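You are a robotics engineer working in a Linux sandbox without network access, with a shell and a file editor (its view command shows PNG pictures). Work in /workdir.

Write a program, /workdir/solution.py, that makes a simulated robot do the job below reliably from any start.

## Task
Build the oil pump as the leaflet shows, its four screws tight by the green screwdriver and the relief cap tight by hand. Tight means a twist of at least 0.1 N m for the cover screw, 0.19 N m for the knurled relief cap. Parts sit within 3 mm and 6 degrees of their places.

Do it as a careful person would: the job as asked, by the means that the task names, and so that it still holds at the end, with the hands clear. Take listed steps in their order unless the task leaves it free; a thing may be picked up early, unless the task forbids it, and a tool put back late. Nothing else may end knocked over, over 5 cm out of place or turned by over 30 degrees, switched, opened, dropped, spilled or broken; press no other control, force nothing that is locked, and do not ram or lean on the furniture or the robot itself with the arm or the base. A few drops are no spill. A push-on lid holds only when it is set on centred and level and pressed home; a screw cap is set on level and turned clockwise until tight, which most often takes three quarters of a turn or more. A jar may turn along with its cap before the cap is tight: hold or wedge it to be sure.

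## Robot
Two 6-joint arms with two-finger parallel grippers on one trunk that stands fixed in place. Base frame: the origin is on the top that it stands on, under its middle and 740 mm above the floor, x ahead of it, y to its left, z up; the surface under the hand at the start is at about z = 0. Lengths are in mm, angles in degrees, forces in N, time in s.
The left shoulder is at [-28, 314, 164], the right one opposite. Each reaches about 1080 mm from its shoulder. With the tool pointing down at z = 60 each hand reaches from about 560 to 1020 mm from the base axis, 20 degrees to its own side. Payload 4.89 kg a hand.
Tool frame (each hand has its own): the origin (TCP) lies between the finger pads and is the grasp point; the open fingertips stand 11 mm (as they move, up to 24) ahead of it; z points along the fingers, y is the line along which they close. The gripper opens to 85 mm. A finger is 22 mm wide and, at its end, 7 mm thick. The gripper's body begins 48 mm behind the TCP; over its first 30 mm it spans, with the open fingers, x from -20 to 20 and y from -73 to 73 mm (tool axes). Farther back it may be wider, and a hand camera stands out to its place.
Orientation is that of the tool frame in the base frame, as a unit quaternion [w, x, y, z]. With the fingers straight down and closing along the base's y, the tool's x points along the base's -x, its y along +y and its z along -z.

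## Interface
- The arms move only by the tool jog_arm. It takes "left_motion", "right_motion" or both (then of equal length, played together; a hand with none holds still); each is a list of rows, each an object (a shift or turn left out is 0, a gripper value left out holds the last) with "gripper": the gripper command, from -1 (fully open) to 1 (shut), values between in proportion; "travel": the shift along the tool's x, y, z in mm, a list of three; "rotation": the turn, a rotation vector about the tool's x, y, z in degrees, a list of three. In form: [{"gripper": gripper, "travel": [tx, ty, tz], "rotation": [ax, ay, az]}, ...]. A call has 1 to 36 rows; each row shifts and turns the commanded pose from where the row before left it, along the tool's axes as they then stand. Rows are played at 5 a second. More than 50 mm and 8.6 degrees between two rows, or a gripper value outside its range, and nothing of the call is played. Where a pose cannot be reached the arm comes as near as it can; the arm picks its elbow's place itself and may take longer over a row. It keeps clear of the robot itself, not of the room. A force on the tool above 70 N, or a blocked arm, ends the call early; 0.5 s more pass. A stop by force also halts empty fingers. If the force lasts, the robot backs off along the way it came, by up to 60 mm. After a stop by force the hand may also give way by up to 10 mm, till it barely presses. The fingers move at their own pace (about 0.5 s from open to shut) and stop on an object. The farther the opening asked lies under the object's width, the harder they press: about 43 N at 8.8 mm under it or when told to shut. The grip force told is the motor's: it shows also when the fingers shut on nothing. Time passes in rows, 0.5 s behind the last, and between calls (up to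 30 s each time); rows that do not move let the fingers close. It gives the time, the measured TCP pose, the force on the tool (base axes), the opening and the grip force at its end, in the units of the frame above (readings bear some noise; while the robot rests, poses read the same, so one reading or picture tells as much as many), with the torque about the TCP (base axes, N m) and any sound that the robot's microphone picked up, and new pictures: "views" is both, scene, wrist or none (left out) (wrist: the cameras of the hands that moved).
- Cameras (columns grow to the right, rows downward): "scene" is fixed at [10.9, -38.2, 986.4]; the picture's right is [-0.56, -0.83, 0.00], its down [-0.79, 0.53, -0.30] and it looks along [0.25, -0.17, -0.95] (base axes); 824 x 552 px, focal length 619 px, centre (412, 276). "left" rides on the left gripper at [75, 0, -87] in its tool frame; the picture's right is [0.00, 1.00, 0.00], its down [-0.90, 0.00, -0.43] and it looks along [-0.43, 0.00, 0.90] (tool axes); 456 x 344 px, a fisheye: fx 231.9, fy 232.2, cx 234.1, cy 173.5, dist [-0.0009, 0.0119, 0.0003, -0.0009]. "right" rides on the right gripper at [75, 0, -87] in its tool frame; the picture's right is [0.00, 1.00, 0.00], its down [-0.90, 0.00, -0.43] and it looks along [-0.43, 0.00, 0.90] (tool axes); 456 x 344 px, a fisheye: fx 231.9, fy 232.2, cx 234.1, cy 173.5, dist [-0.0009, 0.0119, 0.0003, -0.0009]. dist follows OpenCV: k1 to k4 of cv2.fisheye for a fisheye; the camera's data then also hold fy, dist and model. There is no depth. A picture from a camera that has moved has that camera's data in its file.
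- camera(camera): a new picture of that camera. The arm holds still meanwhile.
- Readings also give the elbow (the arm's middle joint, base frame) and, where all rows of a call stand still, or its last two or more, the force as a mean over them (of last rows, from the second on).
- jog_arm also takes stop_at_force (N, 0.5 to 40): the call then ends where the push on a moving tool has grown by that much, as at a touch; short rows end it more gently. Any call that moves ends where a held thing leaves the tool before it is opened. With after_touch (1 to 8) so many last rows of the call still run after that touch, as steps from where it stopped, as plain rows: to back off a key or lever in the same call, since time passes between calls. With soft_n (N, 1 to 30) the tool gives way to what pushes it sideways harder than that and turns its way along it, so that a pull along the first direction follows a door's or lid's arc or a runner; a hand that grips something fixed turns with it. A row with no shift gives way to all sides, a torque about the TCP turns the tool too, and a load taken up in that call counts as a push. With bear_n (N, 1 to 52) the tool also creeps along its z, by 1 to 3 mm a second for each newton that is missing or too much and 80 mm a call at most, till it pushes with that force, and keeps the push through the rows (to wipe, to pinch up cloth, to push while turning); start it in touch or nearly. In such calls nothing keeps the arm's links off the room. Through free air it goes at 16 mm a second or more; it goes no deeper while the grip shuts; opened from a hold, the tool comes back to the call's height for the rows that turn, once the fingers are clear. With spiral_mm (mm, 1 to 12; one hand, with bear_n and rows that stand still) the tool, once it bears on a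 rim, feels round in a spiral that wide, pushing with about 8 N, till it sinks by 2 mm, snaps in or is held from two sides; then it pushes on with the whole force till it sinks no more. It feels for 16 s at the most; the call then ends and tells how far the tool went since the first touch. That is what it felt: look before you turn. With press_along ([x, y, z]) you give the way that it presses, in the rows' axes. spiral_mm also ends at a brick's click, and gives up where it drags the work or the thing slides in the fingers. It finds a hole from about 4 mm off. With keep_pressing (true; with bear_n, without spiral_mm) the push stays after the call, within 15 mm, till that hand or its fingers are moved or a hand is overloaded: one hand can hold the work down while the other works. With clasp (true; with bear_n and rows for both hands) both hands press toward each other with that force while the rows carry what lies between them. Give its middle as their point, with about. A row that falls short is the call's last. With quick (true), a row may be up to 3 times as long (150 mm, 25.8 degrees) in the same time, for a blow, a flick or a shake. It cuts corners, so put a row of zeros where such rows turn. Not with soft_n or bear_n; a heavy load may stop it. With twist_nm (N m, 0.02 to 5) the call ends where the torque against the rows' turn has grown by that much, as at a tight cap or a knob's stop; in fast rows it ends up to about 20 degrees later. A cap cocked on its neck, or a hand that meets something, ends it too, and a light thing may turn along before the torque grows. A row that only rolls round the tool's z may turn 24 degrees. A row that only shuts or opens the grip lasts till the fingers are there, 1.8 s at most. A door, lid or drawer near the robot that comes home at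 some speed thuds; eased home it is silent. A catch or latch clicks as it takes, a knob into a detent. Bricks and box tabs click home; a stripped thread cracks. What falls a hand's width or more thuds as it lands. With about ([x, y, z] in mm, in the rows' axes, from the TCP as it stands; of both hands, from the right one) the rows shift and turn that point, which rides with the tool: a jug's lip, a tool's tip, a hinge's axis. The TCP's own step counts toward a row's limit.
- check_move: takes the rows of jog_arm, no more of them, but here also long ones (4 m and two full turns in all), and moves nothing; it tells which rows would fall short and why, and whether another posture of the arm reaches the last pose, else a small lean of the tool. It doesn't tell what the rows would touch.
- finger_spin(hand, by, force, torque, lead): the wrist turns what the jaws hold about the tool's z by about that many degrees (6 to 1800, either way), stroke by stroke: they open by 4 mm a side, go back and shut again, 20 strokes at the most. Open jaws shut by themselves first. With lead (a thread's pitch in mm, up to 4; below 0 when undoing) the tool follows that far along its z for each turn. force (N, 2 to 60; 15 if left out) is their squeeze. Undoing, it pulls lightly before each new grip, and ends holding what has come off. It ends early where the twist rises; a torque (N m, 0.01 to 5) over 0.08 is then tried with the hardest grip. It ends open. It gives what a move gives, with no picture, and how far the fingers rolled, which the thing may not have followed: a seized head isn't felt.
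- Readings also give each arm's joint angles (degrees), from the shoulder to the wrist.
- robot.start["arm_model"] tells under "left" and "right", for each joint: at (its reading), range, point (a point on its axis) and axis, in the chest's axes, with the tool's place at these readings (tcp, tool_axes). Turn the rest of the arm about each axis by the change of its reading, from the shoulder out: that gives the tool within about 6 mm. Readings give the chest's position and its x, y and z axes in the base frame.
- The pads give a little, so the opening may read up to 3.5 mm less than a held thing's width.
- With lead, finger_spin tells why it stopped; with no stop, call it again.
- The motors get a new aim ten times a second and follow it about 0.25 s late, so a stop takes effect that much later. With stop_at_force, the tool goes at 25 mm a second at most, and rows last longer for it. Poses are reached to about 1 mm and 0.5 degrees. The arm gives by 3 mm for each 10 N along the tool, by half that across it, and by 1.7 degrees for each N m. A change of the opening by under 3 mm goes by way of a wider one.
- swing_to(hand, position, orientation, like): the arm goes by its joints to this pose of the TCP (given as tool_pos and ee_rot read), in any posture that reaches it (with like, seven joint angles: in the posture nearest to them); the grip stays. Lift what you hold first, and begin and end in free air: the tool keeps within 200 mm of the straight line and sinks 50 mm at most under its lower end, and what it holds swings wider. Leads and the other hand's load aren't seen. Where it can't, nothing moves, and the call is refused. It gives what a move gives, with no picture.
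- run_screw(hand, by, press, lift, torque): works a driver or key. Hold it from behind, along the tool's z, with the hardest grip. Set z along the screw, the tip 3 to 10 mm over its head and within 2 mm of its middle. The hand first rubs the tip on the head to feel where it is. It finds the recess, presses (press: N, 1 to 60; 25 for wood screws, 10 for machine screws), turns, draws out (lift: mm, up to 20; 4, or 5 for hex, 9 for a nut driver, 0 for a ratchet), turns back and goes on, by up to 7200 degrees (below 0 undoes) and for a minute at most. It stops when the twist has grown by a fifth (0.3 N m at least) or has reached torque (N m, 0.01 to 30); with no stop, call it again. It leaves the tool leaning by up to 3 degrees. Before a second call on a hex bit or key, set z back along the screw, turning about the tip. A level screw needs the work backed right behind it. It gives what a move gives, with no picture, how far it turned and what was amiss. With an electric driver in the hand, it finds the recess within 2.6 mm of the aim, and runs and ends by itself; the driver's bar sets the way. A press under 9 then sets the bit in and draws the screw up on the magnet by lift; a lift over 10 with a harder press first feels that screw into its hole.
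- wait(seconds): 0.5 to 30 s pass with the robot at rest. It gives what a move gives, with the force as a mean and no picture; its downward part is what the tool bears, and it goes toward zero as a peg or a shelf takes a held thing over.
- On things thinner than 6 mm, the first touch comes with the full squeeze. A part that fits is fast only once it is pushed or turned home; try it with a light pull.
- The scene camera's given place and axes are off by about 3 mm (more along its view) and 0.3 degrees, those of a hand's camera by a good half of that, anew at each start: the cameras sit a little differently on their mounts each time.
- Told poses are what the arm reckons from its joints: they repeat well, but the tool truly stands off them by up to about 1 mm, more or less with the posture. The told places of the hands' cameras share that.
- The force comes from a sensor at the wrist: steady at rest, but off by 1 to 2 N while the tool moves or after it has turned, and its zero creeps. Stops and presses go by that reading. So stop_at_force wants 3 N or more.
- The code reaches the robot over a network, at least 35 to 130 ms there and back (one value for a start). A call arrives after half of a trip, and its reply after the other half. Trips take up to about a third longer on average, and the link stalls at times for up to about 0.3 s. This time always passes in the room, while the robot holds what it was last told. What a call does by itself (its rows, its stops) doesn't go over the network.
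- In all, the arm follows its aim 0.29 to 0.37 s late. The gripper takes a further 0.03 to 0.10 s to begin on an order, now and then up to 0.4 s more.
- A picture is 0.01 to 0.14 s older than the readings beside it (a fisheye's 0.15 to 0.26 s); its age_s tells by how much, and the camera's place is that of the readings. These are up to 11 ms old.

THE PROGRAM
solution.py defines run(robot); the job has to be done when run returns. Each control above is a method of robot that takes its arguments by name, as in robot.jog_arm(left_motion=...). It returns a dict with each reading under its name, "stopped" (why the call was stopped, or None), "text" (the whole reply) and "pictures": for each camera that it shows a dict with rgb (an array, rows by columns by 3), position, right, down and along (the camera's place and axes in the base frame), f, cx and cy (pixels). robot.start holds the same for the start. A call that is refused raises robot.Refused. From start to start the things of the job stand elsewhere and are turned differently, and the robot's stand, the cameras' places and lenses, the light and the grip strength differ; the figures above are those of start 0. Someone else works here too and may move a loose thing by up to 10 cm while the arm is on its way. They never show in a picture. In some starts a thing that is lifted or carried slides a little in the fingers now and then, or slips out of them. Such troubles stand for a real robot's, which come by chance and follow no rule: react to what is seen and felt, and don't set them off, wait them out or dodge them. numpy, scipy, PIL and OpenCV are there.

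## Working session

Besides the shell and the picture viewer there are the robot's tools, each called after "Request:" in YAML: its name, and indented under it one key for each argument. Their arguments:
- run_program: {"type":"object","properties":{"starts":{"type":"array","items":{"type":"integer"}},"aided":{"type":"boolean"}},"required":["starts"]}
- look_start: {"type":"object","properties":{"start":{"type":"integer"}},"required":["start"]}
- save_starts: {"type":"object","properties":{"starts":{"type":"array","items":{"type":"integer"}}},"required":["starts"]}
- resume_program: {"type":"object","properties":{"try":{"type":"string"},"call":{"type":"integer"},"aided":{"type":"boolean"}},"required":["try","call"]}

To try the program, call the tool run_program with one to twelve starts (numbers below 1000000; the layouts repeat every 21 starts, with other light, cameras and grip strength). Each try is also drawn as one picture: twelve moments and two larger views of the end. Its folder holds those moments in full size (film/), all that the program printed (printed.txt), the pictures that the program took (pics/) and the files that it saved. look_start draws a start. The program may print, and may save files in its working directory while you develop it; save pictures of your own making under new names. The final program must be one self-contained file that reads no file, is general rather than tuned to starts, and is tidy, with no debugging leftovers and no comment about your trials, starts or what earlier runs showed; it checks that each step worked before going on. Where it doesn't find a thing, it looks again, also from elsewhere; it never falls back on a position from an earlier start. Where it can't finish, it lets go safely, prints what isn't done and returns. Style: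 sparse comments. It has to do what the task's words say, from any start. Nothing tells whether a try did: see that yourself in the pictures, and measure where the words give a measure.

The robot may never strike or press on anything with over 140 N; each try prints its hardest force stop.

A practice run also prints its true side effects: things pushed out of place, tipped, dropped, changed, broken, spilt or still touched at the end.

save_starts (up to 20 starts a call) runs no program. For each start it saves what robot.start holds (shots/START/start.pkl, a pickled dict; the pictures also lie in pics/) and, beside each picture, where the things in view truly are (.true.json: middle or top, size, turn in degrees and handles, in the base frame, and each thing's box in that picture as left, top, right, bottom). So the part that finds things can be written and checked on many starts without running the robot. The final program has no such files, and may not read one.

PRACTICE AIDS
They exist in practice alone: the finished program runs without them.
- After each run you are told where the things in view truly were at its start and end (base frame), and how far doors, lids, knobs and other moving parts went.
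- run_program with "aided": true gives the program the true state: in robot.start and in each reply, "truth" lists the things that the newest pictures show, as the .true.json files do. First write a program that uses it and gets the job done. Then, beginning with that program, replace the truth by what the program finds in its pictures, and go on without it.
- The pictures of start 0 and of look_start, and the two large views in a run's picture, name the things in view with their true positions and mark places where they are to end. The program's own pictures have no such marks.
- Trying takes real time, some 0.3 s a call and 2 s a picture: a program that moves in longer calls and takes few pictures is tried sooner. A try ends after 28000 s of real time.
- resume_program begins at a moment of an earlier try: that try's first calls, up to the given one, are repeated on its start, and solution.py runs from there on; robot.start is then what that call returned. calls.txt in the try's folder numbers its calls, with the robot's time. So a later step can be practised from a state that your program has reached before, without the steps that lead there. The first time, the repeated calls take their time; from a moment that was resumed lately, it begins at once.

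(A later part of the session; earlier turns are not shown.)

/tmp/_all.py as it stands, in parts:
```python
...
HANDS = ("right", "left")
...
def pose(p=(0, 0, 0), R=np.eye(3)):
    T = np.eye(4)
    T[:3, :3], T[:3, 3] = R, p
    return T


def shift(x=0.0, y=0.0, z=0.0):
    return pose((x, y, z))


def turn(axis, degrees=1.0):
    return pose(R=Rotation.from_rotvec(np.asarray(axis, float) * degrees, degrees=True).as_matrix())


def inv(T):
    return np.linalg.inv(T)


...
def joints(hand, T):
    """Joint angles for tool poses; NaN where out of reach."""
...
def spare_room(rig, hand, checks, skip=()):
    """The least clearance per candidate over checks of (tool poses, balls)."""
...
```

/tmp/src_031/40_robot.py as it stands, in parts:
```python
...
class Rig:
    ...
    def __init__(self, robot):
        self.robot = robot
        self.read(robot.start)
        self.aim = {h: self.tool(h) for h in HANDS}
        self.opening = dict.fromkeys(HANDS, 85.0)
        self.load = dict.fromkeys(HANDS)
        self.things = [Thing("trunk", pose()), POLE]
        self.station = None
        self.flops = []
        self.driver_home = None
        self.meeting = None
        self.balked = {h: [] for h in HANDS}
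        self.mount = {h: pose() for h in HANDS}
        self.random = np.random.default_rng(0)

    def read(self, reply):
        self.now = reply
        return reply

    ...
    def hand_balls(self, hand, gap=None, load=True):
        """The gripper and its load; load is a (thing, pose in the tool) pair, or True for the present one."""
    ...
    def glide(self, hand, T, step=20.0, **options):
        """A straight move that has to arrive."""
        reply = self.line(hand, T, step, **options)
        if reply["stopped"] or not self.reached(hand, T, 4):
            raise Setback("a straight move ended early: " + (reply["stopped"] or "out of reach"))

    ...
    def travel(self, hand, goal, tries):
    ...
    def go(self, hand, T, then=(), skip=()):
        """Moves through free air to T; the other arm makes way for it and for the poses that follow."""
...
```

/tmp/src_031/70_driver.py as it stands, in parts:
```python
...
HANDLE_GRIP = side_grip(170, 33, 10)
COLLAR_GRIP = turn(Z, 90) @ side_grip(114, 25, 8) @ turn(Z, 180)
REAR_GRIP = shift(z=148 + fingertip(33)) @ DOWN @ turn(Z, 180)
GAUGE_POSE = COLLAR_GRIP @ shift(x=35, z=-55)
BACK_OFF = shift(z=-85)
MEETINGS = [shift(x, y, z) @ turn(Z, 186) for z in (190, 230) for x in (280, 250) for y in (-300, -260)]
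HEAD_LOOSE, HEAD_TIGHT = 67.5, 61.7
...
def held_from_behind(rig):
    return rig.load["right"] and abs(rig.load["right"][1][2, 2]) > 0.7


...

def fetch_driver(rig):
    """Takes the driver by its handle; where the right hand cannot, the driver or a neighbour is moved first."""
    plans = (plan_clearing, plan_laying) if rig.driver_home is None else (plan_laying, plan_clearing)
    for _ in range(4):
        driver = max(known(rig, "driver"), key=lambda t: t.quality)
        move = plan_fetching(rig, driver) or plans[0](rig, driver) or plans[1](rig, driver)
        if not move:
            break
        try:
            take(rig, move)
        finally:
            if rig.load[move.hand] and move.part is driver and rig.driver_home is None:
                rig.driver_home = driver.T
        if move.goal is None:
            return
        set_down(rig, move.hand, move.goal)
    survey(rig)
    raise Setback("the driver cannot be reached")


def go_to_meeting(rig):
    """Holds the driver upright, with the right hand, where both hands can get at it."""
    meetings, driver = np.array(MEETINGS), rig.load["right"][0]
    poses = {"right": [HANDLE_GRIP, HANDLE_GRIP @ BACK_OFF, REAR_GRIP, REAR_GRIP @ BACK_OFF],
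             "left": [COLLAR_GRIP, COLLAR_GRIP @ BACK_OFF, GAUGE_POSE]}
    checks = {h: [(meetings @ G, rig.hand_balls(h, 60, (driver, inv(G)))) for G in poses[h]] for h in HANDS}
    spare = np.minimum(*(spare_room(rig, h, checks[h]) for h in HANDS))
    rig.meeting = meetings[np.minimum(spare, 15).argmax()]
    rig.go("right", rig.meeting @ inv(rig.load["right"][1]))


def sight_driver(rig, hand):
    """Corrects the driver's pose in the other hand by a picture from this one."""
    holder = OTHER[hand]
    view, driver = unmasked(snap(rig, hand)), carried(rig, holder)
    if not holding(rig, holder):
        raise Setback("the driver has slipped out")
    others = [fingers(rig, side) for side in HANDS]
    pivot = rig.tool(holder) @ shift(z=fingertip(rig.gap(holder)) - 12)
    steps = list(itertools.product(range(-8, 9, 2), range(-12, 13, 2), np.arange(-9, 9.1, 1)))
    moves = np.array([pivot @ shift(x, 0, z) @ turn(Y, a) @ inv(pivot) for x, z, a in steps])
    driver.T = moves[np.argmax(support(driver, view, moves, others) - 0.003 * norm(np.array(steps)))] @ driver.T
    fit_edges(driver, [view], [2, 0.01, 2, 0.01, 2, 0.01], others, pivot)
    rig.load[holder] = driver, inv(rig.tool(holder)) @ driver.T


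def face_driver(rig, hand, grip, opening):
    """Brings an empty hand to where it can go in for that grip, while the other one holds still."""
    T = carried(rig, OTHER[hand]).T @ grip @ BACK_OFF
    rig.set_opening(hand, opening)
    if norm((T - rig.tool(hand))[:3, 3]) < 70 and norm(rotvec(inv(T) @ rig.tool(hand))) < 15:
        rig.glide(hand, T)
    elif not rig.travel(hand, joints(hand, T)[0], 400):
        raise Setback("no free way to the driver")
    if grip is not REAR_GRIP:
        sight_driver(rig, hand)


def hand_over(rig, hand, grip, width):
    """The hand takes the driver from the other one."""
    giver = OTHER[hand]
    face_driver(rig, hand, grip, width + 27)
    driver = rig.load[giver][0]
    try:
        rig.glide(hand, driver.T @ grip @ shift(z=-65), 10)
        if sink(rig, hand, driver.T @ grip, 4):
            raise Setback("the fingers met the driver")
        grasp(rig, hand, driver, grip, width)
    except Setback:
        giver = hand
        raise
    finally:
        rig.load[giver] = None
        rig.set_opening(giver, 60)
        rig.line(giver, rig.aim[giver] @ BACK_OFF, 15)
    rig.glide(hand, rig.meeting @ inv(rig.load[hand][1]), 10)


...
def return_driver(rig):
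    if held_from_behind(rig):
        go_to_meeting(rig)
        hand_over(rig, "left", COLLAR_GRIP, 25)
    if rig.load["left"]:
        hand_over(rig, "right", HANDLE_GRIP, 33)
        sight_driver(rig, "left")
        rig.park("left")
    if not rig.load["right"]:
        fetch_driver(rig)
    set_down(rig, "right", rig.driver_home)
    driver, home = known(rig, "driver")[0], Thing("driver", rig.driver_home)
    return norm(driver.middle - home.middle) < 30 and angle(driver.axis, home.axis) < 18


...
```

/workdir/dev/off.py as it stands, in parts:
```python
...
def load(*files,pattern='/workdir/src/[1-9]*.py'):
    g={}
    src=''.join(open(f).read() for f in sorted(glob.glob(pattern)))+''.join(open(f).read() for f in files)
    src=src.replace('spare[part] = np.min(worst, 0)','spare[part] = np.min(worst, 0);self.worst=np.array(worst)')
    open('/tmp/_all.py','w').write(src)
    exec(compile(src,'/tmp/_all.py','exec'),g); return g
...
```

```bash
cd /workdir; cat src/50_view.py src/52_edges.py src/55_look.py
```

```text
# ---------------------------------------------------------------- pictures

class View:
    """A picture with its camera's pose, and which of its pixels the robot leaves free."""

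    def __init__(self, rig, picture, hand=None):
        self.hand = hand
        self.told = pose(picture["position"], np.column_stack([picture[k] for k in ("right", "down", "along")]))
        self.T = self.told @ rig.mount.get(hand, pose())
        self.focal = np.array([picture["f"], picture.get("fy", picture["f"])])
        self.centre = np.array([picture["cx"], picture["cy"]])
        self.dist = picture.get("dist")
        self.rgb = cv2.GaussianBlur(picture["rgb"], (0, 0), 0.6)
        self.shape = self.rgb.shape[:2]
        self.backdrop = None
        self.free = norm(self.pixels() - self.centre) < (1.02 * self.focal[0] if hand else 1e3)
        for side in HANDS:
            T, capsules = links(side, rig.q(side))
            balls = rig.hand_balls(side, load=None)
            if side == hand:
                balls = balls[balls[:, 2] > -90]
            arm = [[*p, r, 0] for a, b, r in capsules for p in np.linspace(a[0], b[0], int(norm(b - a)[0] / 25) + 2)]
            balls[:, :3] = carry(T[0], balls[:, :3])
            self.free &= ~self.cover_balls(np.vstack([balls, arm]), 3.0)
            if rig.load[side]:
                hidden = np.zeros(self.shape, np.uint8)
                for outline in rims_of(rig.load[side][0].kind, 3.0):
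                    self.paint(hidden, carry(T[0] @ rig.load[side][1], outline), 1)
                self.free &= hidden == 0

    @property
    def eye(self):
        return self.T[:3, 3]

    def pixels(self):
        return np.moveaxis(np.indices(self.shape, np.float32)[::-1], 0, -1)

    def project(self, points, T=None):
        T = self.T if T is None else T
        p = (points - T[:3, 3]) @ T[:3, :3]
        r = np.hypot(p[..., 0], p[..., 1]) + 1e-9
        off_axis = np.minimum(np.arctan2(r, p[..., 2]), 1.5)
        if self.dist is None:
            spread = np.tan(off_axis)
        else:
            spread = off_axis * np.polyval([*self.dist[::-1], 1], off_axis ** 2)
        return self.centre + self.focal * p[..., :2] * (spread / r)[..., None]

    def cast(self, points, level=0.0):
        """Where the lines of sight through points meet a level plane."""
        return self.eye + (points - self.eye) * (self.eye[2] - level) / np.maximum(self.eye[2] - points[..., 2:], 20)

    def floor(self):
        """Where each pixel's line of sight meets the table."""
        flat = (self.pixels() - self.centre) / self.focal
        spread = norm(flat) + 1e-9
        off_axis = spread / np.polyval([*self.dist[::-1], 1], spread ** 2)
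        rays = np.dstack([flat * (np.sin(off_axis) / spread)[..., None], np.cos(off_axis)]) @ self.T[:3, :3].T
        return self.eye + rays * self.eye[2] / np.maximum(-rays[..., 2:], 1e-3)

    def paint(self, image, points, value):
        """Fills the outline of a convex set of points."""
        points = points[angle(points - self.eye, self.T[:3, 2]) < 84]
        if len(points) > 2:
            cv2.fillConvexPoly(image, cv2.convexHull(np.int32(self.project(points) * 16)), value, shift=4)

    def sample(self, image, uv):
        flat = np.asarray(uv, np.float32).reshape(-1, 2)
        rows = np.resize(flat, (len(flat) // 1024 + 1, 1024, 2))
        values = cv2.remap(image, rows, None, cv2.INTER_LINEAR)
        return values.reshape(-1, *image.shape[2:])[:len(flat)].reshape(*uv.shape[:-1], *image.shape[2:])

    def cover_balls(self, balls, margin):
        mask = np.zeros(self.shape, np.uint8)
        to, radius = balls[:, :3] - self.eye, balls[:, 3] + margin
        keep = (norm(to) > radius) & (angle(to, self.T[:3, 2]) < 100)
        to, half = unit(to[keep]), np.arcsin(radius[keep] / norm(to[keep]))[:, None, None]
        u = unit(np.cross(to, self.T[:3, 0] + 0.3 * self.T[:3, 1]))
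        a = np.linspace(0, 2 * np.pi, 16, endpoint=False)[:, None]
        cone = np.cos(half) * to[:, None] + np.sin(half) * (np.cos(a) * u[:, None] + np.sin(a) * np.cross(to, u)[:, None])
        for outline in self.project(self.eye + cone):
            cv2.fillPoly(mask, [np.round(outline).astype(np.int32)], 1)
        return mask > 0


def lattice(low, high, step, z=0.0):
    x, y = (np.arange(a, b, step, dtype=float) for a, b in zip(low, high))
    return np.stack(np.broadcast_arrays(x[:, None], y, float(z)), -1)


def tints(rgb):
    """Brightness, red against green, and green against blue, on a log scale."""
    return np.log(rgb + np.float32(6)) @ np.array([[0.3, 1, 0], [0.5, -1, 1], [0.2, 0, -1]], np.float32)


def guess_station(views):
    """Where the red plate and the two racks stand on the green mat, and how plainly."""
    floor, stencil = lattice((0, -1100), (700, 600), 4, 10), lattice((-120, -340), (120.1, 280), 4, 3)
    plate, rack, rack2 = (Thing(k, pose()).distance(stencil) for k in ("base", "gear rack", "pin rack"))
    fixed = np.minimum(plate, np.minimum(rack, rack2))
    ring = (plate < 0) & (Thing("base", pose()).distance(stencil + 15 * Z) > 4)
    band = (fixed > 4) & (fixed < 35)
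    score = 0
    for view in views:
        tint = tints(view.rgb)
        green = (tint[..., 2] * 0.3 - tint[..., 1])[view.free & (tint[..., 0] > 3)]
        mat = np.median(tint[view.free & (tint[..., 0] > 3)][green > np.percentile(green, 85)], 0)
        tint = tint - mat
        is_mat = (tint[..., 1] < 0.11) & (np.abs(tint[..., 2]) < 0.2)
        is_red = (tint[..., 1] > 0.55) & (tint[..., 2] < 0.25)
        uv = view.project(floor)
        for mask, weights in ((2 * is_mat - 1, band - 1.0 * (fixed < 0)), (is_red, 5.0 * ring - 2 * band)):
            seen = view.sample((mask * view.free).astype(np.float32), uv)
            score = score + cv2.matchTemplate(seen, weights.astype(np.float32), cv2.TM_CCORR)
    i, j = np.unravel_index(score.argmax(), score.shape)
    rival = np.where(norm(np.moveaxis(np.indices(score.shape), 0, -1) - [i, j]) > 15, score, 0).max()
    return shift(*(floor[i, j] - stencil[0, 0])[:2]), score[i, j] - rival


# ---------------------------------------------------------------- fitting models to edges

RAY_STEPS = np.array([1.5, 3, 5, 8, 12, 17, 23, 30, 38, 48, 60, 75])[:, None]
PROFILE = np.arange(-8, 8.1, 0.5)


def edges(thing, eye, others=()):
    """Points and directions of the edges that show from eye."""
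    step = 1.2 + (thing.high - thing.low).max() / 70
    local = carry(inv(thing.T), eye)
    points, directions = [], []
    for solid in [*thing.solids, *HOLES.get(thing.kind, ())]:
        x, y, z, radius, _, half, corner = solid
        ring, normals = rim(solid, step)
        for level in {z - half, z + half}:
            points.append(ring + level * Z)
            directions.append(np.cross(Z, normals))
        to = (local - [x, y, 0]) * [1, 1, 0]
        if half and corner == radius < norm(to):
            for sign in (-1, 1):
                out = carry(turn(Z, sign * np.degrees(np.arccos(radius / norm(to)))), radius * unit(to))
                levels = np.arange(z - half + step / 2, z + half, step)[:, None]
                points.append(out + [x, y, 0] + levels * Z)
                directions.append(Z + 0 * levels)
    points, directions = carry(thing.T, np.vstack(points)), np.vstack(directions) @ thing.T[:3, :3].T
    rays = points[:, None] + RAY_STEPS * unit(eye - points)[:, None]
    shown = thing.distance(rays).min(1) > -0.15
    for other in others:
        if other is not thing and other.distance(thing.middle) < thing.radius + 70:
            shown[shown] = other.distance(rays[shown]).min(1) > 0
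    return points[shown], directions[shown]


def edge_offsets(view, points, directions, width):
    """Per edge point: its pixel and normal, the offset of the picture's edge along that, and its strength."""
    uv = view.project(points)
    along = view.project(points + 0.1 * directions) - uv
    normals = unit(along[:, ::-1] * [1, -1])
    profile = view.sample(view.rgb, uv[:, None] + PROFILE[:, None] * normals[:, None]).astype(np.float32)
    slope = norm((profile[:, 2:] - profile[:, :-2]) / (profile.mean(1, keepdims=True) + 25)) ** 2
    pull = slope * np.exp(-0.5 * (PROFILE[1:-1] / width) ** 2)
    total = pull.sum(1) + 1e-9
    offsets = pull @ PROFILE[1:-1] / total
    free = np.minimum(*(view.sample(view.free.view(np.uint8), uv + s * 2 * normals) for s in (-1, 1)))
    strength = total / width / (total / width + 0.04) * np.minimum(norm(along) / 0.1, 2) / 2
    return uv, normals, offsets, strength * free


def nudge(amounts):
    return pose(amounts[:3]) @ turn(amounts[3:])


def edge_equations(view, thing, width, moves, others=()):
    """Weighted pixel offsets of the thing's edges, and how each of the small moves changes them."""
    points, directions = edges(thing, view.eye, others)
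    if not len(points):
        return np.zeros((0, len(moves))), np.zeros(0)
    uv, normals, offsets, strength = edge_offsets(view, points, directions, width)
    weight = np.sqrt(strength / (1 + (offsets / (0.6 * width)) ** 2))
    slopes = np.stack([dot(view.project(carry(move, points)) - uv, normals) for move in moves], 1)
    return slopes * weight[:, None], offsets * weight


def solve(equations, spreads, drift):
    """The least-squares step; spreads is how far each unknown may stray, drift how far it has."""
    A, b = (np.concatenate(part) for part in zip(*equations))
    prior = 4.0 / np.square(spreads)
    return np.linalg.solve(A.T @ A + np.diag(prior), A.T @ b - prior * drift)


def calibrate(rig, views):
    """Fits the station's place and both camera mounts to the edges of the pump base."""
    steps = np.eye(6)
    spreads = np.array([30, 30, 0.5, 0.05, 0.05, 0.2] + [2, 2, 2, 0.25, 0.25, 0.25] * 2)
    rough, drift = rig.station, np.zeros(18)
    for width in (5, 5, 4, 4, 3, 3, 2, 2, 1.5, 1.5, 1.2, 1.2, 1, 1, 1, 1):
        base, equations = Thing("base", rig.station), []
        for view in views:
            moves = [base.T @ nudge(s) @ inv(base.T) for s in steps]
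            moves += [view.T @ inv(nudge(s * (view.hand == hand))) @ inv(view.T) for hand in HANDS for s in steps]
            equations.append(edge_equations(view, base, width, moves))
        drift += 1.4 * solve(equations, spreads, drift)
        rig.station = rough @ nudge(drift[:6])
        rig.mount = {hand: nudge(drift[6 * i + 6:6 * i + 12]) for i, hand in enumerate(HANDS)}
        for view in views:
            view.T = view.told @ rig.mount[view.hand]


def fit_edges(thing, views, spreads, others=(), frame=np.eye(4), widths=(2, 2, 1.5, 1.5, 1.2, 1.2, 1, 1)):
    """Moves the thing onto its edges; spreads says how far it may shift and turn about frame's axes."""
    rough, drift = thing.T, np.zeros(6)
    pivot = pose(thing.middle, frame[:3, :3])
    moves = [pivot @ nudge(step) @ inv(pivot) for step in np.eye(6)]
    for width in widths:
        drift += 1.4 * solve([edge_equations(v, thing, width, moves, others) for v in views], spreads, drift)
        thing.T = pivot @ nudge(drift) @ inv(pivot) @ rough
    return drift


def support(thing, view, moves, others=()):
    """How plainly the view shows the thing's edges after each of the moves."""
    points, directions = edges(thing, view.eye, others)
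    turns = moves[:, :3, :3].transpose(0, 2, 1)
    points = points @ turns + moves[:, None, :3, 3]
    uv = view.project(points)
    along = view.project(points + 0.1 * directions @ turns) - uv
    weight = np.minimum(norm(along) / 0.1, 2) * view.sample(view.free.view(np.uint8), uv)
    contrasts = []
    for step in (1.3 * unit(along[..., ::-1] * [1, -1]), 1.3 * unit(along)):
        a, b = (view.sample(view.rgb, uv + s * step).astype(np.float32) for s in (-1, 1))
        change = norm((a - b) / ((a + b) / 2 + 25))
        contrasts.append(change / (change + 0.2))
    return ((contrasts[0] - contrasts[1]) * weight).sum(1) / (weight.sum(1) + 10)


# ---------------------------------------------------------------- looking

SIGHT = carry(turn(Y, 7), GAZE)
LOOK_TURNS = np.array([turn(Z, yaw) @ DOWN @ turn(Y, pitch) @ turn(X, lean) for yaw in range(0, 360, 30)
                       for pitch, lean in ((0, 0), (-15, 0), (15, 0), (-30, 0), (0, -25), (0, 25), (15, -40), (15, 40))])


def snap(rig, hand):
    rig.read(rig.robot.wait(seconds=0.5))
    return View(rig, rig.robot.camera(camera=hand)["pictures"][hand], hand)


def sees(view, point, reach):
    around = view.project(point + 14 * np.vstack([np.eye(3), -np.eye(3)]))
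    to = view.eye - point
    return norm(to) < reach and angle(to, Z) < 52 and view.sample(view.free.astype(np.float32), around).min() > 0.9


def novelty(directions, known):
    """By how many degrees each direction differs from the nearest known one."""
    return angle(directions[:, None], np.array([-Z, *known])).min(1)


def look(rig, point, distance, known=(), hands=HANDS):
    """A picture of point from a side that is not yet known, or None."""
    tools = LOOK_TURNS.copy()
    backs = -tools[:, :3, :3] @ SIGHT
    tools[:, :3, 3] = point + distance * backs - tools[:, :3, :3] @ CAMERA
    sight = point + np.linspace(0.2, 0.85, 9)[:, None] * distance * backs[:, None]
    fresh = novelty(backs, known)
    usable = (fresh > 17) & (rig.room_distance(sight).min(1) > 8) & (height(tools, gripper_balls(85)) > CRUISE)
    options = []
    for rank, hand in enumerate(hands):
        q = joints(hand, tools)
        good = usable & (spare_room(rig, hand, [(tools, rig.hand_balls(hand))]) > 8)
        for i in np.flatnonzero(good):
            capsules = links(hand, q[i])[1] + links(OTHER[hand], rig.q(OTHER[hand]))[1][:2]
            if capsule_distance(sight[i][None], capsules).min() > 15:
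                travel = norm((q[i] - rig.q(hand)) * SWEEP)
                slant = abs(angle(backs[i], Z) - 28)
                options.append((min(fresh[i], 45) - 0.08 * travel - 0.6 * slant - 22 * rank, hand, tools[i]))
    for _, hand, T in sorted(options, key=lambda option: -option[0])[:3]:
        try:
            if rig.load[hand] is None and rig.opening[hand] < 85:
                rig.go(hand, T)
                if rig.clearance(hand, rig.q(hand), gripper_balls(85))[0] > 5:
                    rig.set_opening(hand, 85)
            else:
                rig.go(hand, T)
            return snap(rig, hand)
        except Setback:
            continue
    return None


def look_round(rig, point, distance, count, views=(), hands=HANDS):
    """Adds to views until count of them show point from different sides."""
    views, known = list(views), []
    for view in views:
        if sees(view, point, 1.45 * distance) and novelty((view.eye - point)[None], known)[0] > 22:
            known.append(view.eye - point)
    while len(known) < count:
        view = look(rig, point, distance, known, hands) or look(rig, point, 1.35 * distance, known, hands)
        if view is None:
            break
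        views.append(view)
        known.append(view.eye - point)
    return views


def survey_views(rig):
    views = []
    for i, y in enumerate(np.linspace(-345, 290, 7)):
        for x in np.linspace(-190, 190, 4)[::1 - i % 2 * 2]:
            point = carry(rig.station, [x, y, 20])
            if min(norm((point - SHOULDER * m)[:2]) for m in MIRROR.values()) > 95 and norm(point[:2]) > 75:
                views = look_round(rig, point, 255, 3, views)
    return views
```

```bash
cd /workdir; cat src/53_find.py
```

```text
# ---------------------------------------------------------------- finding parts by their outlines

# Mean and spread of the tints of each surface, taken against those of the mat.
PAINTS = {
    "bright": ((0.55, 0.14, -0.16), (0.45, 0.06, 0.06)), "mirror": ((-0.4, 0.12, -0.06), (0.5, 0.07, 0.08)),
    "black": ((-1.5, 0.12, -0.12), (0.5, 0.1, 0.11)), "sheen": ((-0.7, 0.22, -0.12), (0.4, 0.06, 0.07)),
    "brass": ((0.2, 0.21, 0.08), (0.45, 0.07, 0.1)), "gold": ((-0.2, 0.53, 0.87), (0.6, 0.15, 0.28)),
    "gleam": ((0.6, 0.24, 0.3), (0.4, 0.13, 0.28)), "blue": ((-0.3, -0.38, -0.65), (0.7, 0.16, 0.2)),
    "green": ((0.1, -0.28, 0.38), (0.35, 0.11, 0.12)),
}
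STEEL, DARK, BRONZE = ("bright", "mirror"), ("black", "sheen"), ("gold", "gleam")
LOOKS = {
    "dowel": [STEEL], "housing": [("blue",)], "drive": [STEEL] * 3, "idler": [STEEL, DARK, STEEL],
    "cover": [("bright",)], "bush": [BRONZE] * 2, "screw": [("brass",)] * 2, "piston": [STEEL],
    "spring": [("gold",)], "cap": [BRONZE], "driver": [DARK, STEEL, ("green",), DARK, ("green",)],
}
COUNTS = dict.fromkeys(LOOKS, 1) | {"dowel": 2, "bush": 2, "screw": 4}
MAT, LINE, PLATE, RACK, BLOCK = range(1, 6)
FACES = {("base", 0): BLOCK, ("base", 1): PLATE, ("gear rack", 0): RACK, ("pin rack", 0): RACK}
MARKS = {"base": [slab(7.5, 43, 7, 7, -41, corner=0)],
         "gear rack": [rod(4, 16, 17, 44, 120), rod(4, 16, 17, -64, 240)],
         "pin rack": [rod(4, 12, 13, 39, -299), rod(4, 12, 13, -59, -161)]}
LEAN = turn(Y, 26.8)
DRIVER_SPINE = np.array([(z, 3) for z in range(0, 100, 15)] + [(116, 12.5), (140, 14.7), (160, 15.7), (180, 15), (194, 13)])
SOCKETS = [("dowel", (-40, -173 - 38 * i, 4)) for i in range(2)] + [("screw", (20, -173 - 38 * i, 4)) for i in range(4)]


def density(tint, mean, spread):
    spread = np.float32(spread)
    return np.exp(-0.5 * np.square((tint - np.float32(mean)) / spread) @ np.ones(3, np.float32)) / spread.prod(-1)


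def fixed(rig):
    return [t for t in rig.things if t.built or t.kind not in LOOKS]


def loose(rig):
    held = [load[0] for load in rig.load.values() if load]
    return [t for t in rig.things if t.kind in LOOKS and not t.built and t not in held]


def ground_labels(rig, view):
    """Which fixed surface each pixel would show with no part in the way; 0 where that is not known."""
    x, y, _ = np.moveaxis(carry(inv(rig.station), view.floor()), -1, 0)
    labels = np.select([(np.abs(x + 10) > 290) | (y < -377) | (y > 480), np.abs(y - 300) > 8.5, np.abs(y - 300) < 3.5],
                       [0, MAT, LINE]).astype(np.uint8)
    solids = [(solid[2] + solid[5], FACES.get((thing.kind, i), 0), thing.T, solid) for thing in fixed(rig)
              for i, solid in enumerate([*thing.solids, *HOLES.get(thing.kind, ()), *MARKS.get(thing.kind, ())])]
    for _, label, T, solid in sorted(solids, key=lambda s: s[0] + s[2][2, 3] - 0.1 * bool(s[1])):
        rims = ends(solid, 1 + max(solid[3:5]) / 6, 2.5)
        view.paint(labels, carry(T, np.linspace(*rims, int(solid[5] / 25) + 2).reshape(-1, 3)), 0)
        if label:
            view.paint(labels, carry(T, ends(solid, 6, -2.0)[1]), label)
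    return labels * view.free


def local_mean(tint, where, spread):
    """The tint of a surface as it varies across the picture, leaving out whatever lies on it."""
    small, where = tint[1::3, 1::3], where[1::3, 1::3]
    mean = np.broadcast_to(np.median(small[where], 0), small.shape)
    for blur, slack in ((13, 1.7), (4.5, 1.3)):
        weight = np.float32(where & (norm((small - mean) / spread) < slack))[..., None]
        sums = cv2.GaussianBlur(np.dstack([(small - mean) * weight, weight]), (0, 0), blur)
        mean = mean + sums[..., :3] / (sums[..., 3:] + 0.01)
    return cv2.resize(mean, tint.shape[1::-1])


def read_backdrop(rig, view):
    """Per pixel: the tints against the mat, how well the fixed surface explains them, and if that is known."""
    labels, tint = ground_labels(rig, view), tints(view.rgb)
    if np.count_nonzero(labels == MAT) < 400:
        return np.zeros((*view.shape, 5), np.float32)
    mat = local_mean(tint, labels == MAT, (0.7, 0.07, 0.12))
    noise = np.sqrt(1 + np.square(30 * np.exp(-tint[..., :1])) * np.float32([0, 1, 1]))
    change, known = tint - mat, labels == MAT
    for label, spread in ((LINE, (1, 3, 6)), (PLATE, (1.5, 4, 1.3)), (RACK, (1, 1, 1)), (BLOCK, (1, 1, 1))):
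        where = labels == label
        if where[1::3, 1::3].sum() > 15:
            own = local_mean(tint, where, np.multiply(spread, (0.35, 0.07, 0.12)))
            change[where], noise[where] = (tint - own)[where], noise[where] * spread
            known |= where
    fit = density(change, 0, noise * (0.1, 0.027, 0.03))
    fit += 0.4 * density(change, (-0.45, 0.01, 0), noise * (0.4, 0.04, 0.05))
    return np.dstack([tint - mat, np.log(fit + 1e-3) * view.free, known]).astype(np.float32)


def shadow(image, view, outlines, origin, cell, values=itertools.repeat(1)):
    """Draws solids as the view casts them on the level of origin; image rows go along x."""
    for points, value in zip(outlines, values):
        spots = (view.cast(points, origin[2]) - origin)[:, 1::-1] / cell
        cv2.fillConvexPoly(image, cv2.convexHull(np.int32(spots * 16)), value, shift=4)


@functools.cache
def rims_of(kind, grow=0.0):
    return [ends(solid, max(solid[3:5]) / 2.5, grow).reshape(-1, 3) for solid in SHAPES[kind]]


def evidence(rig, view, plane, others, looks=(None,)):
    """Over a lattice: where the view tells anything, then per look how much it speaks for a new part (-1 to 1)."""
    if view.backdrop is None:
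        view.backdrop = read_backdrop(rig, view)
    values = view.sample(view.backdrop, view.project(plane))
    tint, ground = values[..., :3], np.exp(values[..., 3])
    taken = np.zeros(ground.shape, np.uint8)
    for other in others:
        outlines = [carry(other.T, r) for r in rims_of(other.kind, 1.0)]
        shadow(taken, view, outlines, plane[0, 0], plane[1, 0, 0] - plane[0, 0, 0])
    known = np.float32((ground > 60) | ((values[..., 4] > 0.99) & (taken == 0)))
    if looks[0] is None:
        odds = [25 / ground]
    else:
        fits = {name: density(tint, *paint) for name, paint in PAINTS.items()}
        rival = ground / 3 + 0.06 * sum(fits.values()) + 1
        odds = [(np.max([fits[name] for name in look], 0) + 1) / rival for look in looks]
    return np.array([known] + [np.clip(np.log(o) / 2.3, -1, 1) * known for o in odds], np.float32)


def sharpness(view, points):
    """Pixels per square millimetre of a level plane at points."""
    to = view.eye - points
    return (view.focal[0] / norm(to)) ** 2 * np.clip(unit(to)[..., 2], 0, 1)


def best_views(views, point, count=6):
    """The sharpest views of point, from different sides as far as possible."""
    ring = point + 12 * np.vstack([np.eye(3), -np.eye(3)])
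    worth = np.array([sharpness(v, point) * v.sample(v.free.view(np.uint8), v.project(ring)).mean() ** 2 for v in views])
    sides, chosen = np.array([v.eye - point for v in views]), []
    while len(chosen) < count and worth.max() > 0.12:
        chosen.append(views[worth.argmax()])
        worth = worth * np.minimum(angle(sides, sides[worth.argmax()]) / 25, 1)
    return chosen


def match(rig, views, kind, centre, reach, turns, levels, others):
    """The part's best pose near centre; turns are its attitudes and levels the heights of its lowest point."""
    part = Thing(kind, pose())
    middle, cell = part.middle, max(part.radius / (26 if reach < 10 else 16), 0.9)
    looks = list(dict.fromkeys(LOOKS[kind]))
    holes = [ends(hole, 6)[1] for hole in HOLES.get(kind, ()) if hole[3] > 8]
    rims = [r - middle for r in rims_of(kind, -0.5 * cell) + holes]
    marks = np.array([looks.index(look) + 1 for look in LOOKS[kind]] + [0] * len(holes))
    rests = -((np.vstack(rims_of(kind)) - middle) @ turns[:, 2, :3].T).min(0)
    steps = np.arange(-int(reach / cell), int(reach / cell) + 1) * cell
    spots = np.stack(np.meshgrid(centre[0] + steps, centre[1] + steps, levels, indexing="ij"), -1).reshape(-1, 3)
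    half = reach + 1.35 * part.radius + 14
    plane = lattice(centre[:2] - half, centre[:2] + half, cell, centre[2])
    maps = []
    for view in views:
        layers = evidence(rig, view, plane, others, looks)
        layers[1:] -= 0.08 * (1 - layers[0])
        maps.append(layers * np.float32(np.minimum(sharpness(view, plane), 1.5) * cell ** 2))

    def total(k, places, area=False):
        result, anchor = 0, places.mean(0)
        outlines = [anchor + carry(turns[k], r) for r in rims]
        for view, layers in zip(views, maps):
            seen = view.cast(anchor, centre[2])
            size = int(np.abs(view.cast(np.vstack(outlines), centre[2]) - seen).max() / cell) + 1
            order = np.argsort([r[0, 2] * dot(turns[k][:3, 2], view.eye - anchor) for r in rims])
            stencil = np.zeros((2 * size + 1,) * 2, np.uint8)
            shadow(stencil, view, [outlines[i] for i in order], seen - size * cell * (X + Y), cell, marks[order].tolist())
            sums = sum(cv2.filter2D(layers[0 if area else i], -1, np.float32(stencil == i), borderType=cv2.BORDER_CONSTANT)
                       for i in range(1, len(layers)))
            result = result + view.sample(sums, (view.cast(places, centre[2]) - plane[0, 0])[:, 1::-1] / cell)
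        return result

    scores = np.array([total(k, spots + rest * Z) for k, rest in enumerate(rests)])
    k, i = np.unravel_index(scores.argmax(), scores.shape)
    place = spots[i] + rests[k] * Z
    part.T = pose(place) @ turns[k] @ pose(-middle)
    part.score = float(scores[k, i])
    part.quality = part.score / (total(k, place[None], True)[0] + 30)
    return part


def attitudes(kind):
    """Groups of attitudes in which a part may rest; the first is the usual one."""
    if kind in PLATES:
        return [np.array([turn(Z, yaw) for yaw in range(0, 180, 10)])]
    if kind == "driver":
        return [np.array([turn(Z, yaw) @ turn(Y, 86.5) for yaw in range(0, 360, 8)])]
    tilts = {"drive": (41, 69.5, 90, 108), "idler": (41, 70, 90, 120.5), "bush": (72, 90), "screw": (86,)}
    yaws = range(0, 360 if kind in tilts else 180, 20)
    groups = [[pose()]] + [[turn(Z, yaw) @ turn(Y, tilt) for yaw in yaws] for tilt in tilts.get(kind, (90,))]
    return [np.array(group) for group in groups + [[DOWN]] * (kind in ("bush", "screw"))]


def lowest(thing):
    return carry(thing.T, np.vstack(rims_of(thing.kind)))[:, 2].min()


def upright(part):
    return angle(part.axis, Z) < 3


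def support_levels(rig, point, reach):
    """Heights on which a part near point may rest."""
    solids = [(t.T, s) for t in rig.things if t.built or t.kind in MARKS for s in t.solids if min(s[3:5]) > 8]
    return sorted({0} | {round(T[2, 3] + s[2] + s[5]) for T, s in solids
                         if (np.abs(carry(inv(T), point) - s[:3])[:2] < s[3:5] + reach).all()})


def gap_to(part, things):
    skin = carry(part.T, part.skin(4))
    return min(t.distance(skin).min() for t in things)


def polish(rig, views, part, others):
    """Betters a rough match by a finer search and then by the part's edges."""
    R, level, things = pose(R=part.T[:3, :3]), lowest(part), others + fixed(rig)
    turns, levels, spreads = [R], [level], [3, 3, 0.01, 0.01, 0.01, 0.01]
    if part.kind in PLATES:
        turns, spreads[5] = [turn(Z, yaw) @ R for yaw in range(-6, 7, 2)], 3
    elif not upright(part):
        turns, spreads[5] = [turn(Z, yaw) @ R for yaw in range(-12, 13, 3)], 2
        if gap_to(part, things) < 2:
            turns = [T @ turn(Y, lean) for T in turns for lean in (-12, -6, 0, 6, 12)]
            levels, spreads = np.unique(np.clip(level + np.arange(-4, 5, 2.0), 0, None)), [2, 2, 1, 2, 2, 2]
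    part = match(rig, views, part.kind, part.middle, 6, np.array(turns), levels, others)
    fit_edges(part, views, spreads, things)
    part.found = rig.now["time"]
    return part


def identify(rig, views, seed, area, others):
    """The part that best explains a blob of that area at seed, or None."""
    def worth(part):
        prior = (1 if upright(part) else 0.93) * (1 if missing(rig, part.kind) else 0.85)
        return part.score * max(part.quality, 0) ** 0.3 * prior

    patch = lattice(seed[:2] - 6, seed[:2] + 6.1, 1.5, seed[2])
    found = []
    for kind, looks in LOOKS.items():
        if kind == "driver" or sum(t.kind == kind and t.built for t in rig.things) == COUNTS[kind]:
            continue
        hints = [np.maximum(evidence(rig, v, patch, others, looks)[1:].max(0), 0).mean() for v in views]
        model = Thing(kind, pose())
        if np.mean(hints) > 0.08 and area > 0.2 * model.volume ** (2 / 3):
            levels = support_levels(rig, seed, model.radius / 2)
            for turns in attitudes(kind):
                part = match(rig, views, kind, seed, 0.8 * model.radius + 5, turns, levels, others)
                if part.distance(seed) < 12 and part.quality > 0.15:
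                    found.append(part)
    found = sorted(found, key=worth, reverse=True)[:4]
    found = [polish(rig, views, part, others) for part in found if worth(part) > 0.75 * worth(found[0])]
    sunk = {part: -min(gap_to(part, [t for t in rig.things if t.built or t.kind in MARKS]), 0) for part in found}
    found = [part for part in found if part.quality > 0.22 and sunk[part] < (4.5 if part.quality > 0.5 else 2.5)]
    return max(found, key=lambda part: worth(part) * (1 - 0.03 * sunk[part]), default=None)


def votes(rig, views, plane, others, look=None):
    """Over a lattice: how far the views agree that something not yet explained is there (-1 to 1)."""
    sums = np.zeros((2, *plane.shape[:2]), np.float32)
    for view in views:
        sharp = np.minimum(sharpness(view, plane), 1)
        rows, columns = (np.flatnonzero((sharp > 0.25).any(axis)) for axis in (1, 0))
        if len(rows) > 1 and len(columns) > 1:
            window = np.s_[rows[0]:rows[-1] + 1, columns[0]:columns[-1] + 1]
            sums[:, window[0], window[1]] += evidence(rig, view, plane[window], others, [look]) * sharp[window]
    return sums[1] / (sums[0] + 0.25)


def trace_driver(rig, views, collar, butt):
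    """The driver whose handle runs between these points, at rest where the views show its shaft."""
    hub, tilt = pose((collar + butt) / 2) @ turn(Z, heading(butt - collar)), angle(butt - collar, Z)
    shaft = Thing("driver", hub @ turn(Y, tilt) @ shift(z=-155), SHAPES["driver"][:3])
    near = list(dict.fromkeys(best_views(views, hub[:3, 3], 4) + best_views(views, shaft.middle, 4)))
    poses = (hub @ np.array([shift(0, y, z) for y in (-2.5, 0, 2.5) for z in range(-15, 10, 2)])[:, None, None]
             @ np.array([turn(Z, yaw) for yaw in np.arange(-9, 9.1, 0.7)])[:, None]
             @ np.array([turn(Y, tilt + a) for a in np.arange(-18, 18.1, 1.5)]) @ shift(z=-155)).reshape(-1, 4, 4)
    gaps = rig.room_distance(poses[:, None, :3, 3] + DRIVER_SPINE[:, :1] * poses[:, None, :3, 2]) - DRIVER_SPINE[:, 1]
    unrest = np.abs(gaps[:, :-3].min(1)) + np.abs(gaps[:, -3:].min(1))
    calm = np.argsort(unrest)[:900]
    scores = sum((support(shaft, view, poses[calm] @ inv(shaft.T)) for view in near), -0.06 * unrest[calm])
    driver = Thing("driver", poses[calm[scores.argmax()]])
    fit_edges(driver, near, [3, 3, 0.01, 0.01, 0.01, 2], rig.things, widths=(4, 3, 3, 2, 2, 1.5, 1.5, 1.2))
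    seen = match(rig, near, "driver", driver.middle, 0, pose(R=driver.T[:3, :3])[None], [lowest(driver)], loose(rig))
    driver.quality, driver.found = seen.quality, rig.now["time"]
    return scores.max() + driver.quality, driver


def find_driver(rig, views, low, high):
    """The driver as a list of one or none, found by the two green ends of its handle."""
    planes = np.array([lattice(low, high, 4.0, z) for z in range(6, 95, 8)])
    green = np.maximum([votes(rig, views, plane, loose(rig), ("green",)) for plane in planes], 0)
    blurred = ndimage.gaussian_filter(green, (0.8, 1.5, 1.5), mode="constant")
    peaks = (blurred == ndimage.maximum_filter(blurred, 7)) & (blurred > 0.12)
    spots = []
    for peak in planes[peaks][np.argsort(-blurred[peaks])[:5]]:
        weight = green * np.exp(-0.5 * (norm(planes - peak) / 13) ** 2)
        spots.append(np.tensordot(weight, planes, 3) / weight.sum())
    traced = [trace_driver(rig, views, a, b) for a, b in itertools.permutations(spots, 2) if abs(norm(a - b) - 80) < 16]
    return [driver for _, driver in sorted(traced, key=lambda t: t[0]) if driver.quality > 0.2][-1:]


def seeds(rig, views, low, high, others):
    """Points at which most views show something not yet explained, and the area of it; the largest first."""
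    planes = [lattice(low, high, 2.0, z) for z in (9, 20, 32, 43)]
    maps = [cv2.GaussianBlur(votes(rig, views, plane, others), (0, 0), 0.8) for plane in planes]
    best = np.max(maps, 0)
    blobs = ndimage.label(best > 0.3)[0]
    areas = 4 * np.bincount(blobs.ravel())
    bulk = cv2.GaussianBlur(np.maximum(best, 0), (0, 0), 3) * (best > 0.4)
    peaks = np.argwhere((bulk == ndimage.maximum_filter(bulk, 7)) & (bulk > 0))
    level = np.argmax([cv2.GaussianBlur(m, (0, 0), 2) for m in maps], 0)
    return [(planes[level[i, j]][i, j], areas[blobs[i, j]]) for i, j in sorted(peaks, key=lambda p: -bulk[tuple(p)])]


def place_leaflet(rig, views):
    """The leaflet's pose, from where the mat is hidden."""
    stencil = np.pad(np.full((12, 210), -1, np.float32), ((12, 0), (15, 15)), constant_values=1)
    plane = carry(rig.station, lattice((130, -370), (300, 330), 2.0))
    seen = np.max([-evidence(rig, v, plane, ())[1] * (sharpness(v, plane) > 0.15) for v in views], 0)
    options = []
    for yaw in range(-10, 11):
        turned = cv2.warpAffine(stencil, cv2.getRotationMatrix2D((119.5, 11.5), yaw, 1) + [[0, 0, 0], [0, 0, 22]], (240, 68))
        score = cv2.matchTemplate(np.pad(np.maximum(seen, 0) - np.float32(0.5), ((22, 22), (0, 0))), turned, cv2.TM_CCORR)
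        i, j = np.unravel_index(score.argmax(), score.shape)
        options.append((score[i, j], pose(plane[i + 12, j + 120]) @ turn(Z, yaw) @ LEAN))
    return max(options, key=lambda option: option[0])[1]


def discover(rig, views, low, high):
    """Adds the parts that the views show between two corners and that are not yet known."""
    if missing(rig, "driver"):
        rig.things += find_driver(rig, views, low - 100, high + 100)
    for kind, place in SOCKETS:
        part = Thing(kind, rig.station @ pose(place))
        near = best_views(views, part.middle)
        inside = (low < part.middle[:2]).all() and (part.middle[:2] < high).all()
        if inside and len(near) > 1 and all(t.distance(part.middle) > 3 for t in loose(rig)):
            part = match(rig, near, kind, part.middle, 1, pose()[None], [part.T[2, 3]], loose(rig))
            if part.quality > -0.2:
                rig.things.append(polish(rig, near, part, loose(rig)))
    for _ in range(2):
        count = len(rig.things)
        for seed, area in seeds(rig, views, low, high, loose(rig)):
            near, others = best_views(views, seed), [t for t in loose(rig) if t.distance(seed) < 170]
            patch = lattice(seed[:2] - 2, seed[:2] + 2.1, 1.0, seed[2])
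            known, odds = sum((evidence(rig, v, patch, others).mean((1, 2)) for v in near), np.zeros(2))
            part = identify(rig, near, seed, area, others) if known > 1.3 and odds > 0.35 * known else None
            if part:
                rig.things.append(part)
        if len(rig.things) == count:
            break
    # Upright bare steel mirrors the mat and shows only faintly.
    for kind in ("dowel", "piston"):
        faint = []
        for seed, area in seeds(rig, views, low, high, loose(rig)) if missing(rig, kind) else ():
            near = best_views(views, seed)
            if len(near) > 2 and area < 500:
                part = match(rig, near, kind, seed, 9, pose()[None], support_levels(rig, seed, 0)[-1:], loose(rig))
                if part.quality > -0.2 and gap_to(part, rig.things) > 0.5:
                    faint.append(polish(rig, near, part, loose(rig)))
        rig.things += sorted(faint, key=lambda part: part.quality)[-1:]
```

```bash
cd /workdir; python3 - <<'E'
import re
p='src/70_driver.py'; s=open(p).read()
s=s.replace('''MEETINGS = [shift(x, y, z) @ turn(Z, 186) for z in (190, 230) for x in (280, 250) for y in (-300, -260)]''',
'''MEETINGS = np.array([pose(p) @ turn(Z, 186) for p in (
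    (280, -300, 190), (280, -260, 190), (250, -260, 230), (280, -260, 230), (250, -260, 190))])''')
old=s[s.index('def go_to_meeting'):s.index('def sight_driver')]
new='''def go_to_meeting(rig):
    """Holds the driver upright where both hands can get at it."""
    holder = "right" if rig.load["right"] else "left"
    driver, held = rig.load[holder]
    poses = {"right": [HANDLE_GRIP, HANDLE_GRIP @ BACK_OFF, REAR_GRIP, REAR_GRIP @ BACK_OFF],
             "left": [COLLAR_GRIP, COLLAR_GRIP @ BACK_OFF, GAUGE_POSE]}
    checks = {h: [(MEETINGS @ G, rig.hand_balls(h, 60, (driver, inv(G)))) for G in poses[h]] for h in HANDS}
    spare = np.minimum(*(spare_room(rig, h, checks[h]) for h in HANDS))
    rig.meeting = np.argmax(np.minimum(spare, 15) - [9 * rig.missed_meetings[i] for i in range(len(spare))])
    rig.go(holder, MEETINGS[rig.meeting] @ inv(held))


'''
s=s.replace(old,new)
s=s.replace('''    elif not rig.travel(hand, joints(hand, T)[0], 400):
        raise''','''    elif not rig.travel(hand, joints(hand, T)[0], 400):
        rig.missed_meetings[rig.meeting] += 1
        raise''')
s=s.replace("rig.glide(hand, rig.meeting @ inv(rig.load[hand][1]), 10)","rig.glide(hand, MEETINGS[rig.meeting] @ inv(rig.load[hand][1]), 10)")
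s=s.replace('''        fetch_driver(rig)
    if rig.load["right"]:
        go_to_meeting(rig)
    true =''','''        fetch_driver(rig)
    go_to_meeting(rig)
    true =''')
s=s.replace('''    if held_from_behind(rig):
        go_to_meeting(rig)
        hand_over(rig, "left", COLLAR_GRIP, 25)
    if rig.load["left"]:
        hand_over''','''    if held_from_behind(rig) or rig.load["left"]:
        go_to_meeting(rig)
        if rig.load["right"]:
            hand_over(rig, "left", COLLAR_GRIP, 25)
        hand_over''')
open(p,'w').write(s)
p='src/40_robot.py'; s=open(p).read()
s=s.replace("        self.meeting = None\n","        self.meeting, self.missed_meetings = 0, collections.Counter()\n")
open(p,'w').write(s)
E
grep -n "meeting" src/*.py dev/*.py /tmp/t5.py| head -30; sed -n 1,200p dev/dry.py
```

```text
src/40_robot.py:34:        self.meeting, self.missed_meetings = 0, collections.Counter()
src/70_driver.py:62:def go_to_meeting(rig):
src/70_driver.py:70:    rig.meeting = np.argmax(np.minimum(spare, 15) - [9 * rig.missed_meetings[i] for i in range(len(spare))])
src/70_driver.py:71:    rig.go(holder, MEETINGS[rig.meeting] @ inv(held))
src/70_driver.py:96:        rig.missed_meetings[rig.meeting] += 1
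src/70_driver.py:119:    rig.glide(hand, MEETINGS[rig.meeting] @ inv(rig.load[hand][1]), 10)
src/70_driver.py:155:    go_to_meeting(rig)
src/70_driver.py:168:        go_to_meeting(rig)
"""kinematic dry run: no vision, no contact"""
import sys,os;sys.path.insert(0,'/workdir/dev')
from t_plan import *
import t_plan
class Dry:
    class Refused(Exception): pass
    def __init__(s,start):
        s.start=start;s.now={k:v for k,v in start.items() if k not in('pictures','truth')};s.now['stopped']=None;s.now['text']='';s.width={h:0 for h in HANDS}
        r=Rig(s);s.T={h:r.tool(h) for h in HANDS};s.calls=0
    def reply(s,dt=0.5):
        s.now=dict(s.now);s.now['time']+=dt;s.calls+=1;return s.now
    def jog_arm(s,left_motion=None,right_motion=None,**k):
        h,rows=('left',left_motion) if left_motion else('right',right_motion)
        s.now=dict(s.now);s.now['stopped']=None
        for row in rows:
            T=s.T[h]@pose(row['travel'])@turn(row['rotation']);q=joints(h,T)[0]
            if not np.isfinite(q).all(): print('UNREACHABLE',h,T[:3,3],s.now[h+'_joint angles']);break
            s.T[h]=T;s.now[h+'_joint angles']=list(np.insert(q,2,0))
        x,y,z,w=Rotation.from_matrix(s.T[h][:3,:3]).as_quat();s.now[h+'_ee_rot']=[w,x,y,z];s.now[h+'_tool_pos']=list(s.T[h][:3,3])
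        s.now[h+'_finger_gap']=max((1-rows[-1]['gripper'])*42.5,s.width[h] if rows[-1]['gripper']>.99 else 0)
        return s.reply(.5+.2*len(rows))
    def run_screw(s,**k):
        s.jog_arm(right_motion=[dict(gripper=1,travel=[0,0,6],rotation=[0,0,0])]);return dict(s.reply(),stopped='the twist has grown',text='turned: 1900')
    def finger_spin(s,**k): return dict(s.reply(),stopped='the twist has grown',text='fingers rolled: 1000')
G=g
def dry(n,edit=None,which=lambda name:True):
    r0=scene(n);rob=Dry(r0.robot.start);r=Rig(rob);r.station=r0.station;r.things=r0.things
    for t in r.things: t.quality=.7;t.found=0
    if edit: edit(r)
    og=G['grasp']
    def gr(rig,h,p,grip,w): rob.width[h]=w;og(rig,h,p,grip,w)
    ot=G['take'];out=[]
    def tk(rig,m):
        if m.cost>3 or m.part.kind=="driver" and m.goal is not None: out.append('%s(%d) %s c%.1f w%d p%d->%d'%(m.part.kind,angle(m.part.axis,Z),m.hand[0],m.cost,m.width,angle(m.grip[:3,2],-Z),angle(m.goal[:3,2],Z)))
        ot(rig,m)
    osp=G['stands_proud'];osc=G['screwing_pose']
    def sp(rig,part,*a):
        v=osp(rig,part,*a)
        if v==0: out.append('nofeel '+part.kind)
        return 0
    def sc(rig,tip):
        T=osc(rig,tip)
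        if angle(T[:3,2],-Z)>.5: out.append('lean %.1f'%angle(T[:3,2],-Z))
        return T
    def rec(rig,part,*a):
        if part.kind=='driver': part.T=resting(part,pose(part.middle*[1,1,0]),turn(Z,heading(part.axis))@turn(Y,86.5))
        part.T=shift(z=-lowest(part))@part.T
    osk=G['sink']
    def sk(rig,h,T,*a,**k):
        if h=='right' and held_from_behind(rig) and rig.load[h][0].kind=='driver': T=shift(z=max(0,61.5-(T@rig.load[h][1])[2,3]))@T
        return osk(rig,h,T,*a,**k)
    patch=dict(sink=sk,grasp=gr,take=tk,stands_proud=sp,screwing_pose=sc,snap=lambda rig,h:None,still_there=lambda *a:True,fit_edges=lambda *a,**k:None,unmasked=lambda v:v,support=lambda t,v,m,o:np.zeros(len(m)),recover=rec,survey=lambda rig:None)
    old={k:G[k] for k in patch};G.update(patch);t0=time.time()
    try:
        for name,act in steps()[1:]:
            if not which(name): continue
            if name.startswith('fit') and not any(t.kind==name.split()[2] for t in loose(r)):
                s=act.__defaults__[0];t=Thing(s.kind,r.station@shift(s.x,s.y,s.z));t.built=True;r.things.append(t);continue
            if not persist(r,act,6): out.append('FAILED '+name)
        persist(r,stand_down,2)
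    finally: G.update(old)
    print(n,'cpu %d sim %d calls %d'%(time.time()-t0,r.now['time'],rob.calls),out,flush=True)
    return r
if __name__=='__main__':
    for n in map(int,sys.argv[1:]): dry(n)
```

```bash
cd /workdir; export OMP_NUM_THREADS=1; sed -n 150,180p src/70_driver.py; (timeout 550 python3 dev/dry.py 18 14 12 2 > /tmp/d1.txt 2>&1 &); timeout 550 python3 dev/dry.py 16 8 0 17 > /tmp/d2.txt 2>&1; sleep 15; cat /tmp/d1.txt /tmp/d2.txt
```

```text
def wield_driver(rig):
    """Gets the driver into the right hand, held true from behind, and learns where its tip is."""
    if not any(rig.load.values()):
        fetch_driver(rig)
    go_to_meeting(rig)
    true = held_from_behind(rig) and gauge_tip(rig)
    for _ in range(2):
        if not true:
            if rig.load["right"]:
                hand_over(rig, "left", COLLAR_GRIP, 25)
            hand_over(rig, "right", REAR_GRIP, 33)
            true = gauge_tip(rig)
    rig.park("left")


def return_driver(rig):
    if held_from_behind(rig) or rig.load["left"]:
        go_to_meeting(rig)
        if rig.load["right"]:
            hand_over(rig, "left", COLLAR_GRIP, 25)
        hand_over(rig, "right", HANDLE_GRIP, 33)
        sight_driver(rig, "left")
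        rig.park("left")
    if not rig.load["right"]:
        fetch_driver(rig)
    set_down(rig, "right", rig.driver_home)
    driver, home = known(rig, "driver")[0], Thing("driver", rig.driver_home)
    return norm(driver.middle - home.middle) < 30 and angle(driver.axis, home.axis) < 18


18 cpu 53 sim 955 calls 520 ['bush(0) r c5.0 w25 p23->0', 'screw(0) r c3.3 w11 p11->0', 'screw(0) r c3.4 w11 p11->0', 'screw(0) r c3.6 w11 p11->0', 'screw(0) r c3.6 w11 p12->0', 'lean 3.5', 'lean 2.5', 'piston(90) r c14.9 w14 p68->0']
14 cpu 34 sim 807 calls 487 ['housing(0) r c3.1 w58 p11->0', 'drive(107) l c20.4 w37 p119->89', 'drive(90) r c5.5 w12 p36->0', 'screw(0) r c3.2 w11 p11->0', 'lean 1.5']
12 cpu 49 sim 874 calls 518 ['idler(120) r c22.2 w37 p144->89', 'idler(90) r c6.7 w12 p47->0', 'bush(0) l c5.2 w25 p24->0', 'screw(0) r c4.6 w11 p24->0', 'piston(0) r c7.7 w14 p59->0']
2 cpu 21 sim 767 calls 464 ['bush(0) r c5.1 w25 p24->0', 'screw(0) r c5.6 w11 p35->0', 'piston(0) r c4.5 w14 p23->0']
16 cpu 70 sim 948 calls 527 ['drive(68) l c15.5 w12 p69->89', 'drive(90) l c7.6 w12 p47->0', 'cover(0) r c4.8 w58 p12->0', 'bush(0) r c4.8 w25 p23->0', 'bush(0) r c6.4 w25 p35->0', 'screw(0) r c3.1 w11 p11->0', 'screw(0) r c3.3 w11 p11->0', 'screw(0) r c3.4 w11 p12->0', 'lean 1.5', 'lean 2.5', 'lean 4.5']
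8 cpu 12 sim 726 calls 440 ['bush(0) r c4.7 w25 p23->0']
0 cpu 39 sim 859 calls 498 ['drive(76) r c11.2 w12 p47->0', 'screw(0) r c4.6 w11 p24->0', 'piston(90) r c11.7 w14 p59->0']
17 cpu 24 sim 734 calls 436 ['idler(41) r c4.4 w12 p24->0', 'bush(0) r c4.8 w25 p23->0', 'bush(0) l c7.6 w25 p24->0', 'screw(0) r c3.3 w11 p12->0']
```

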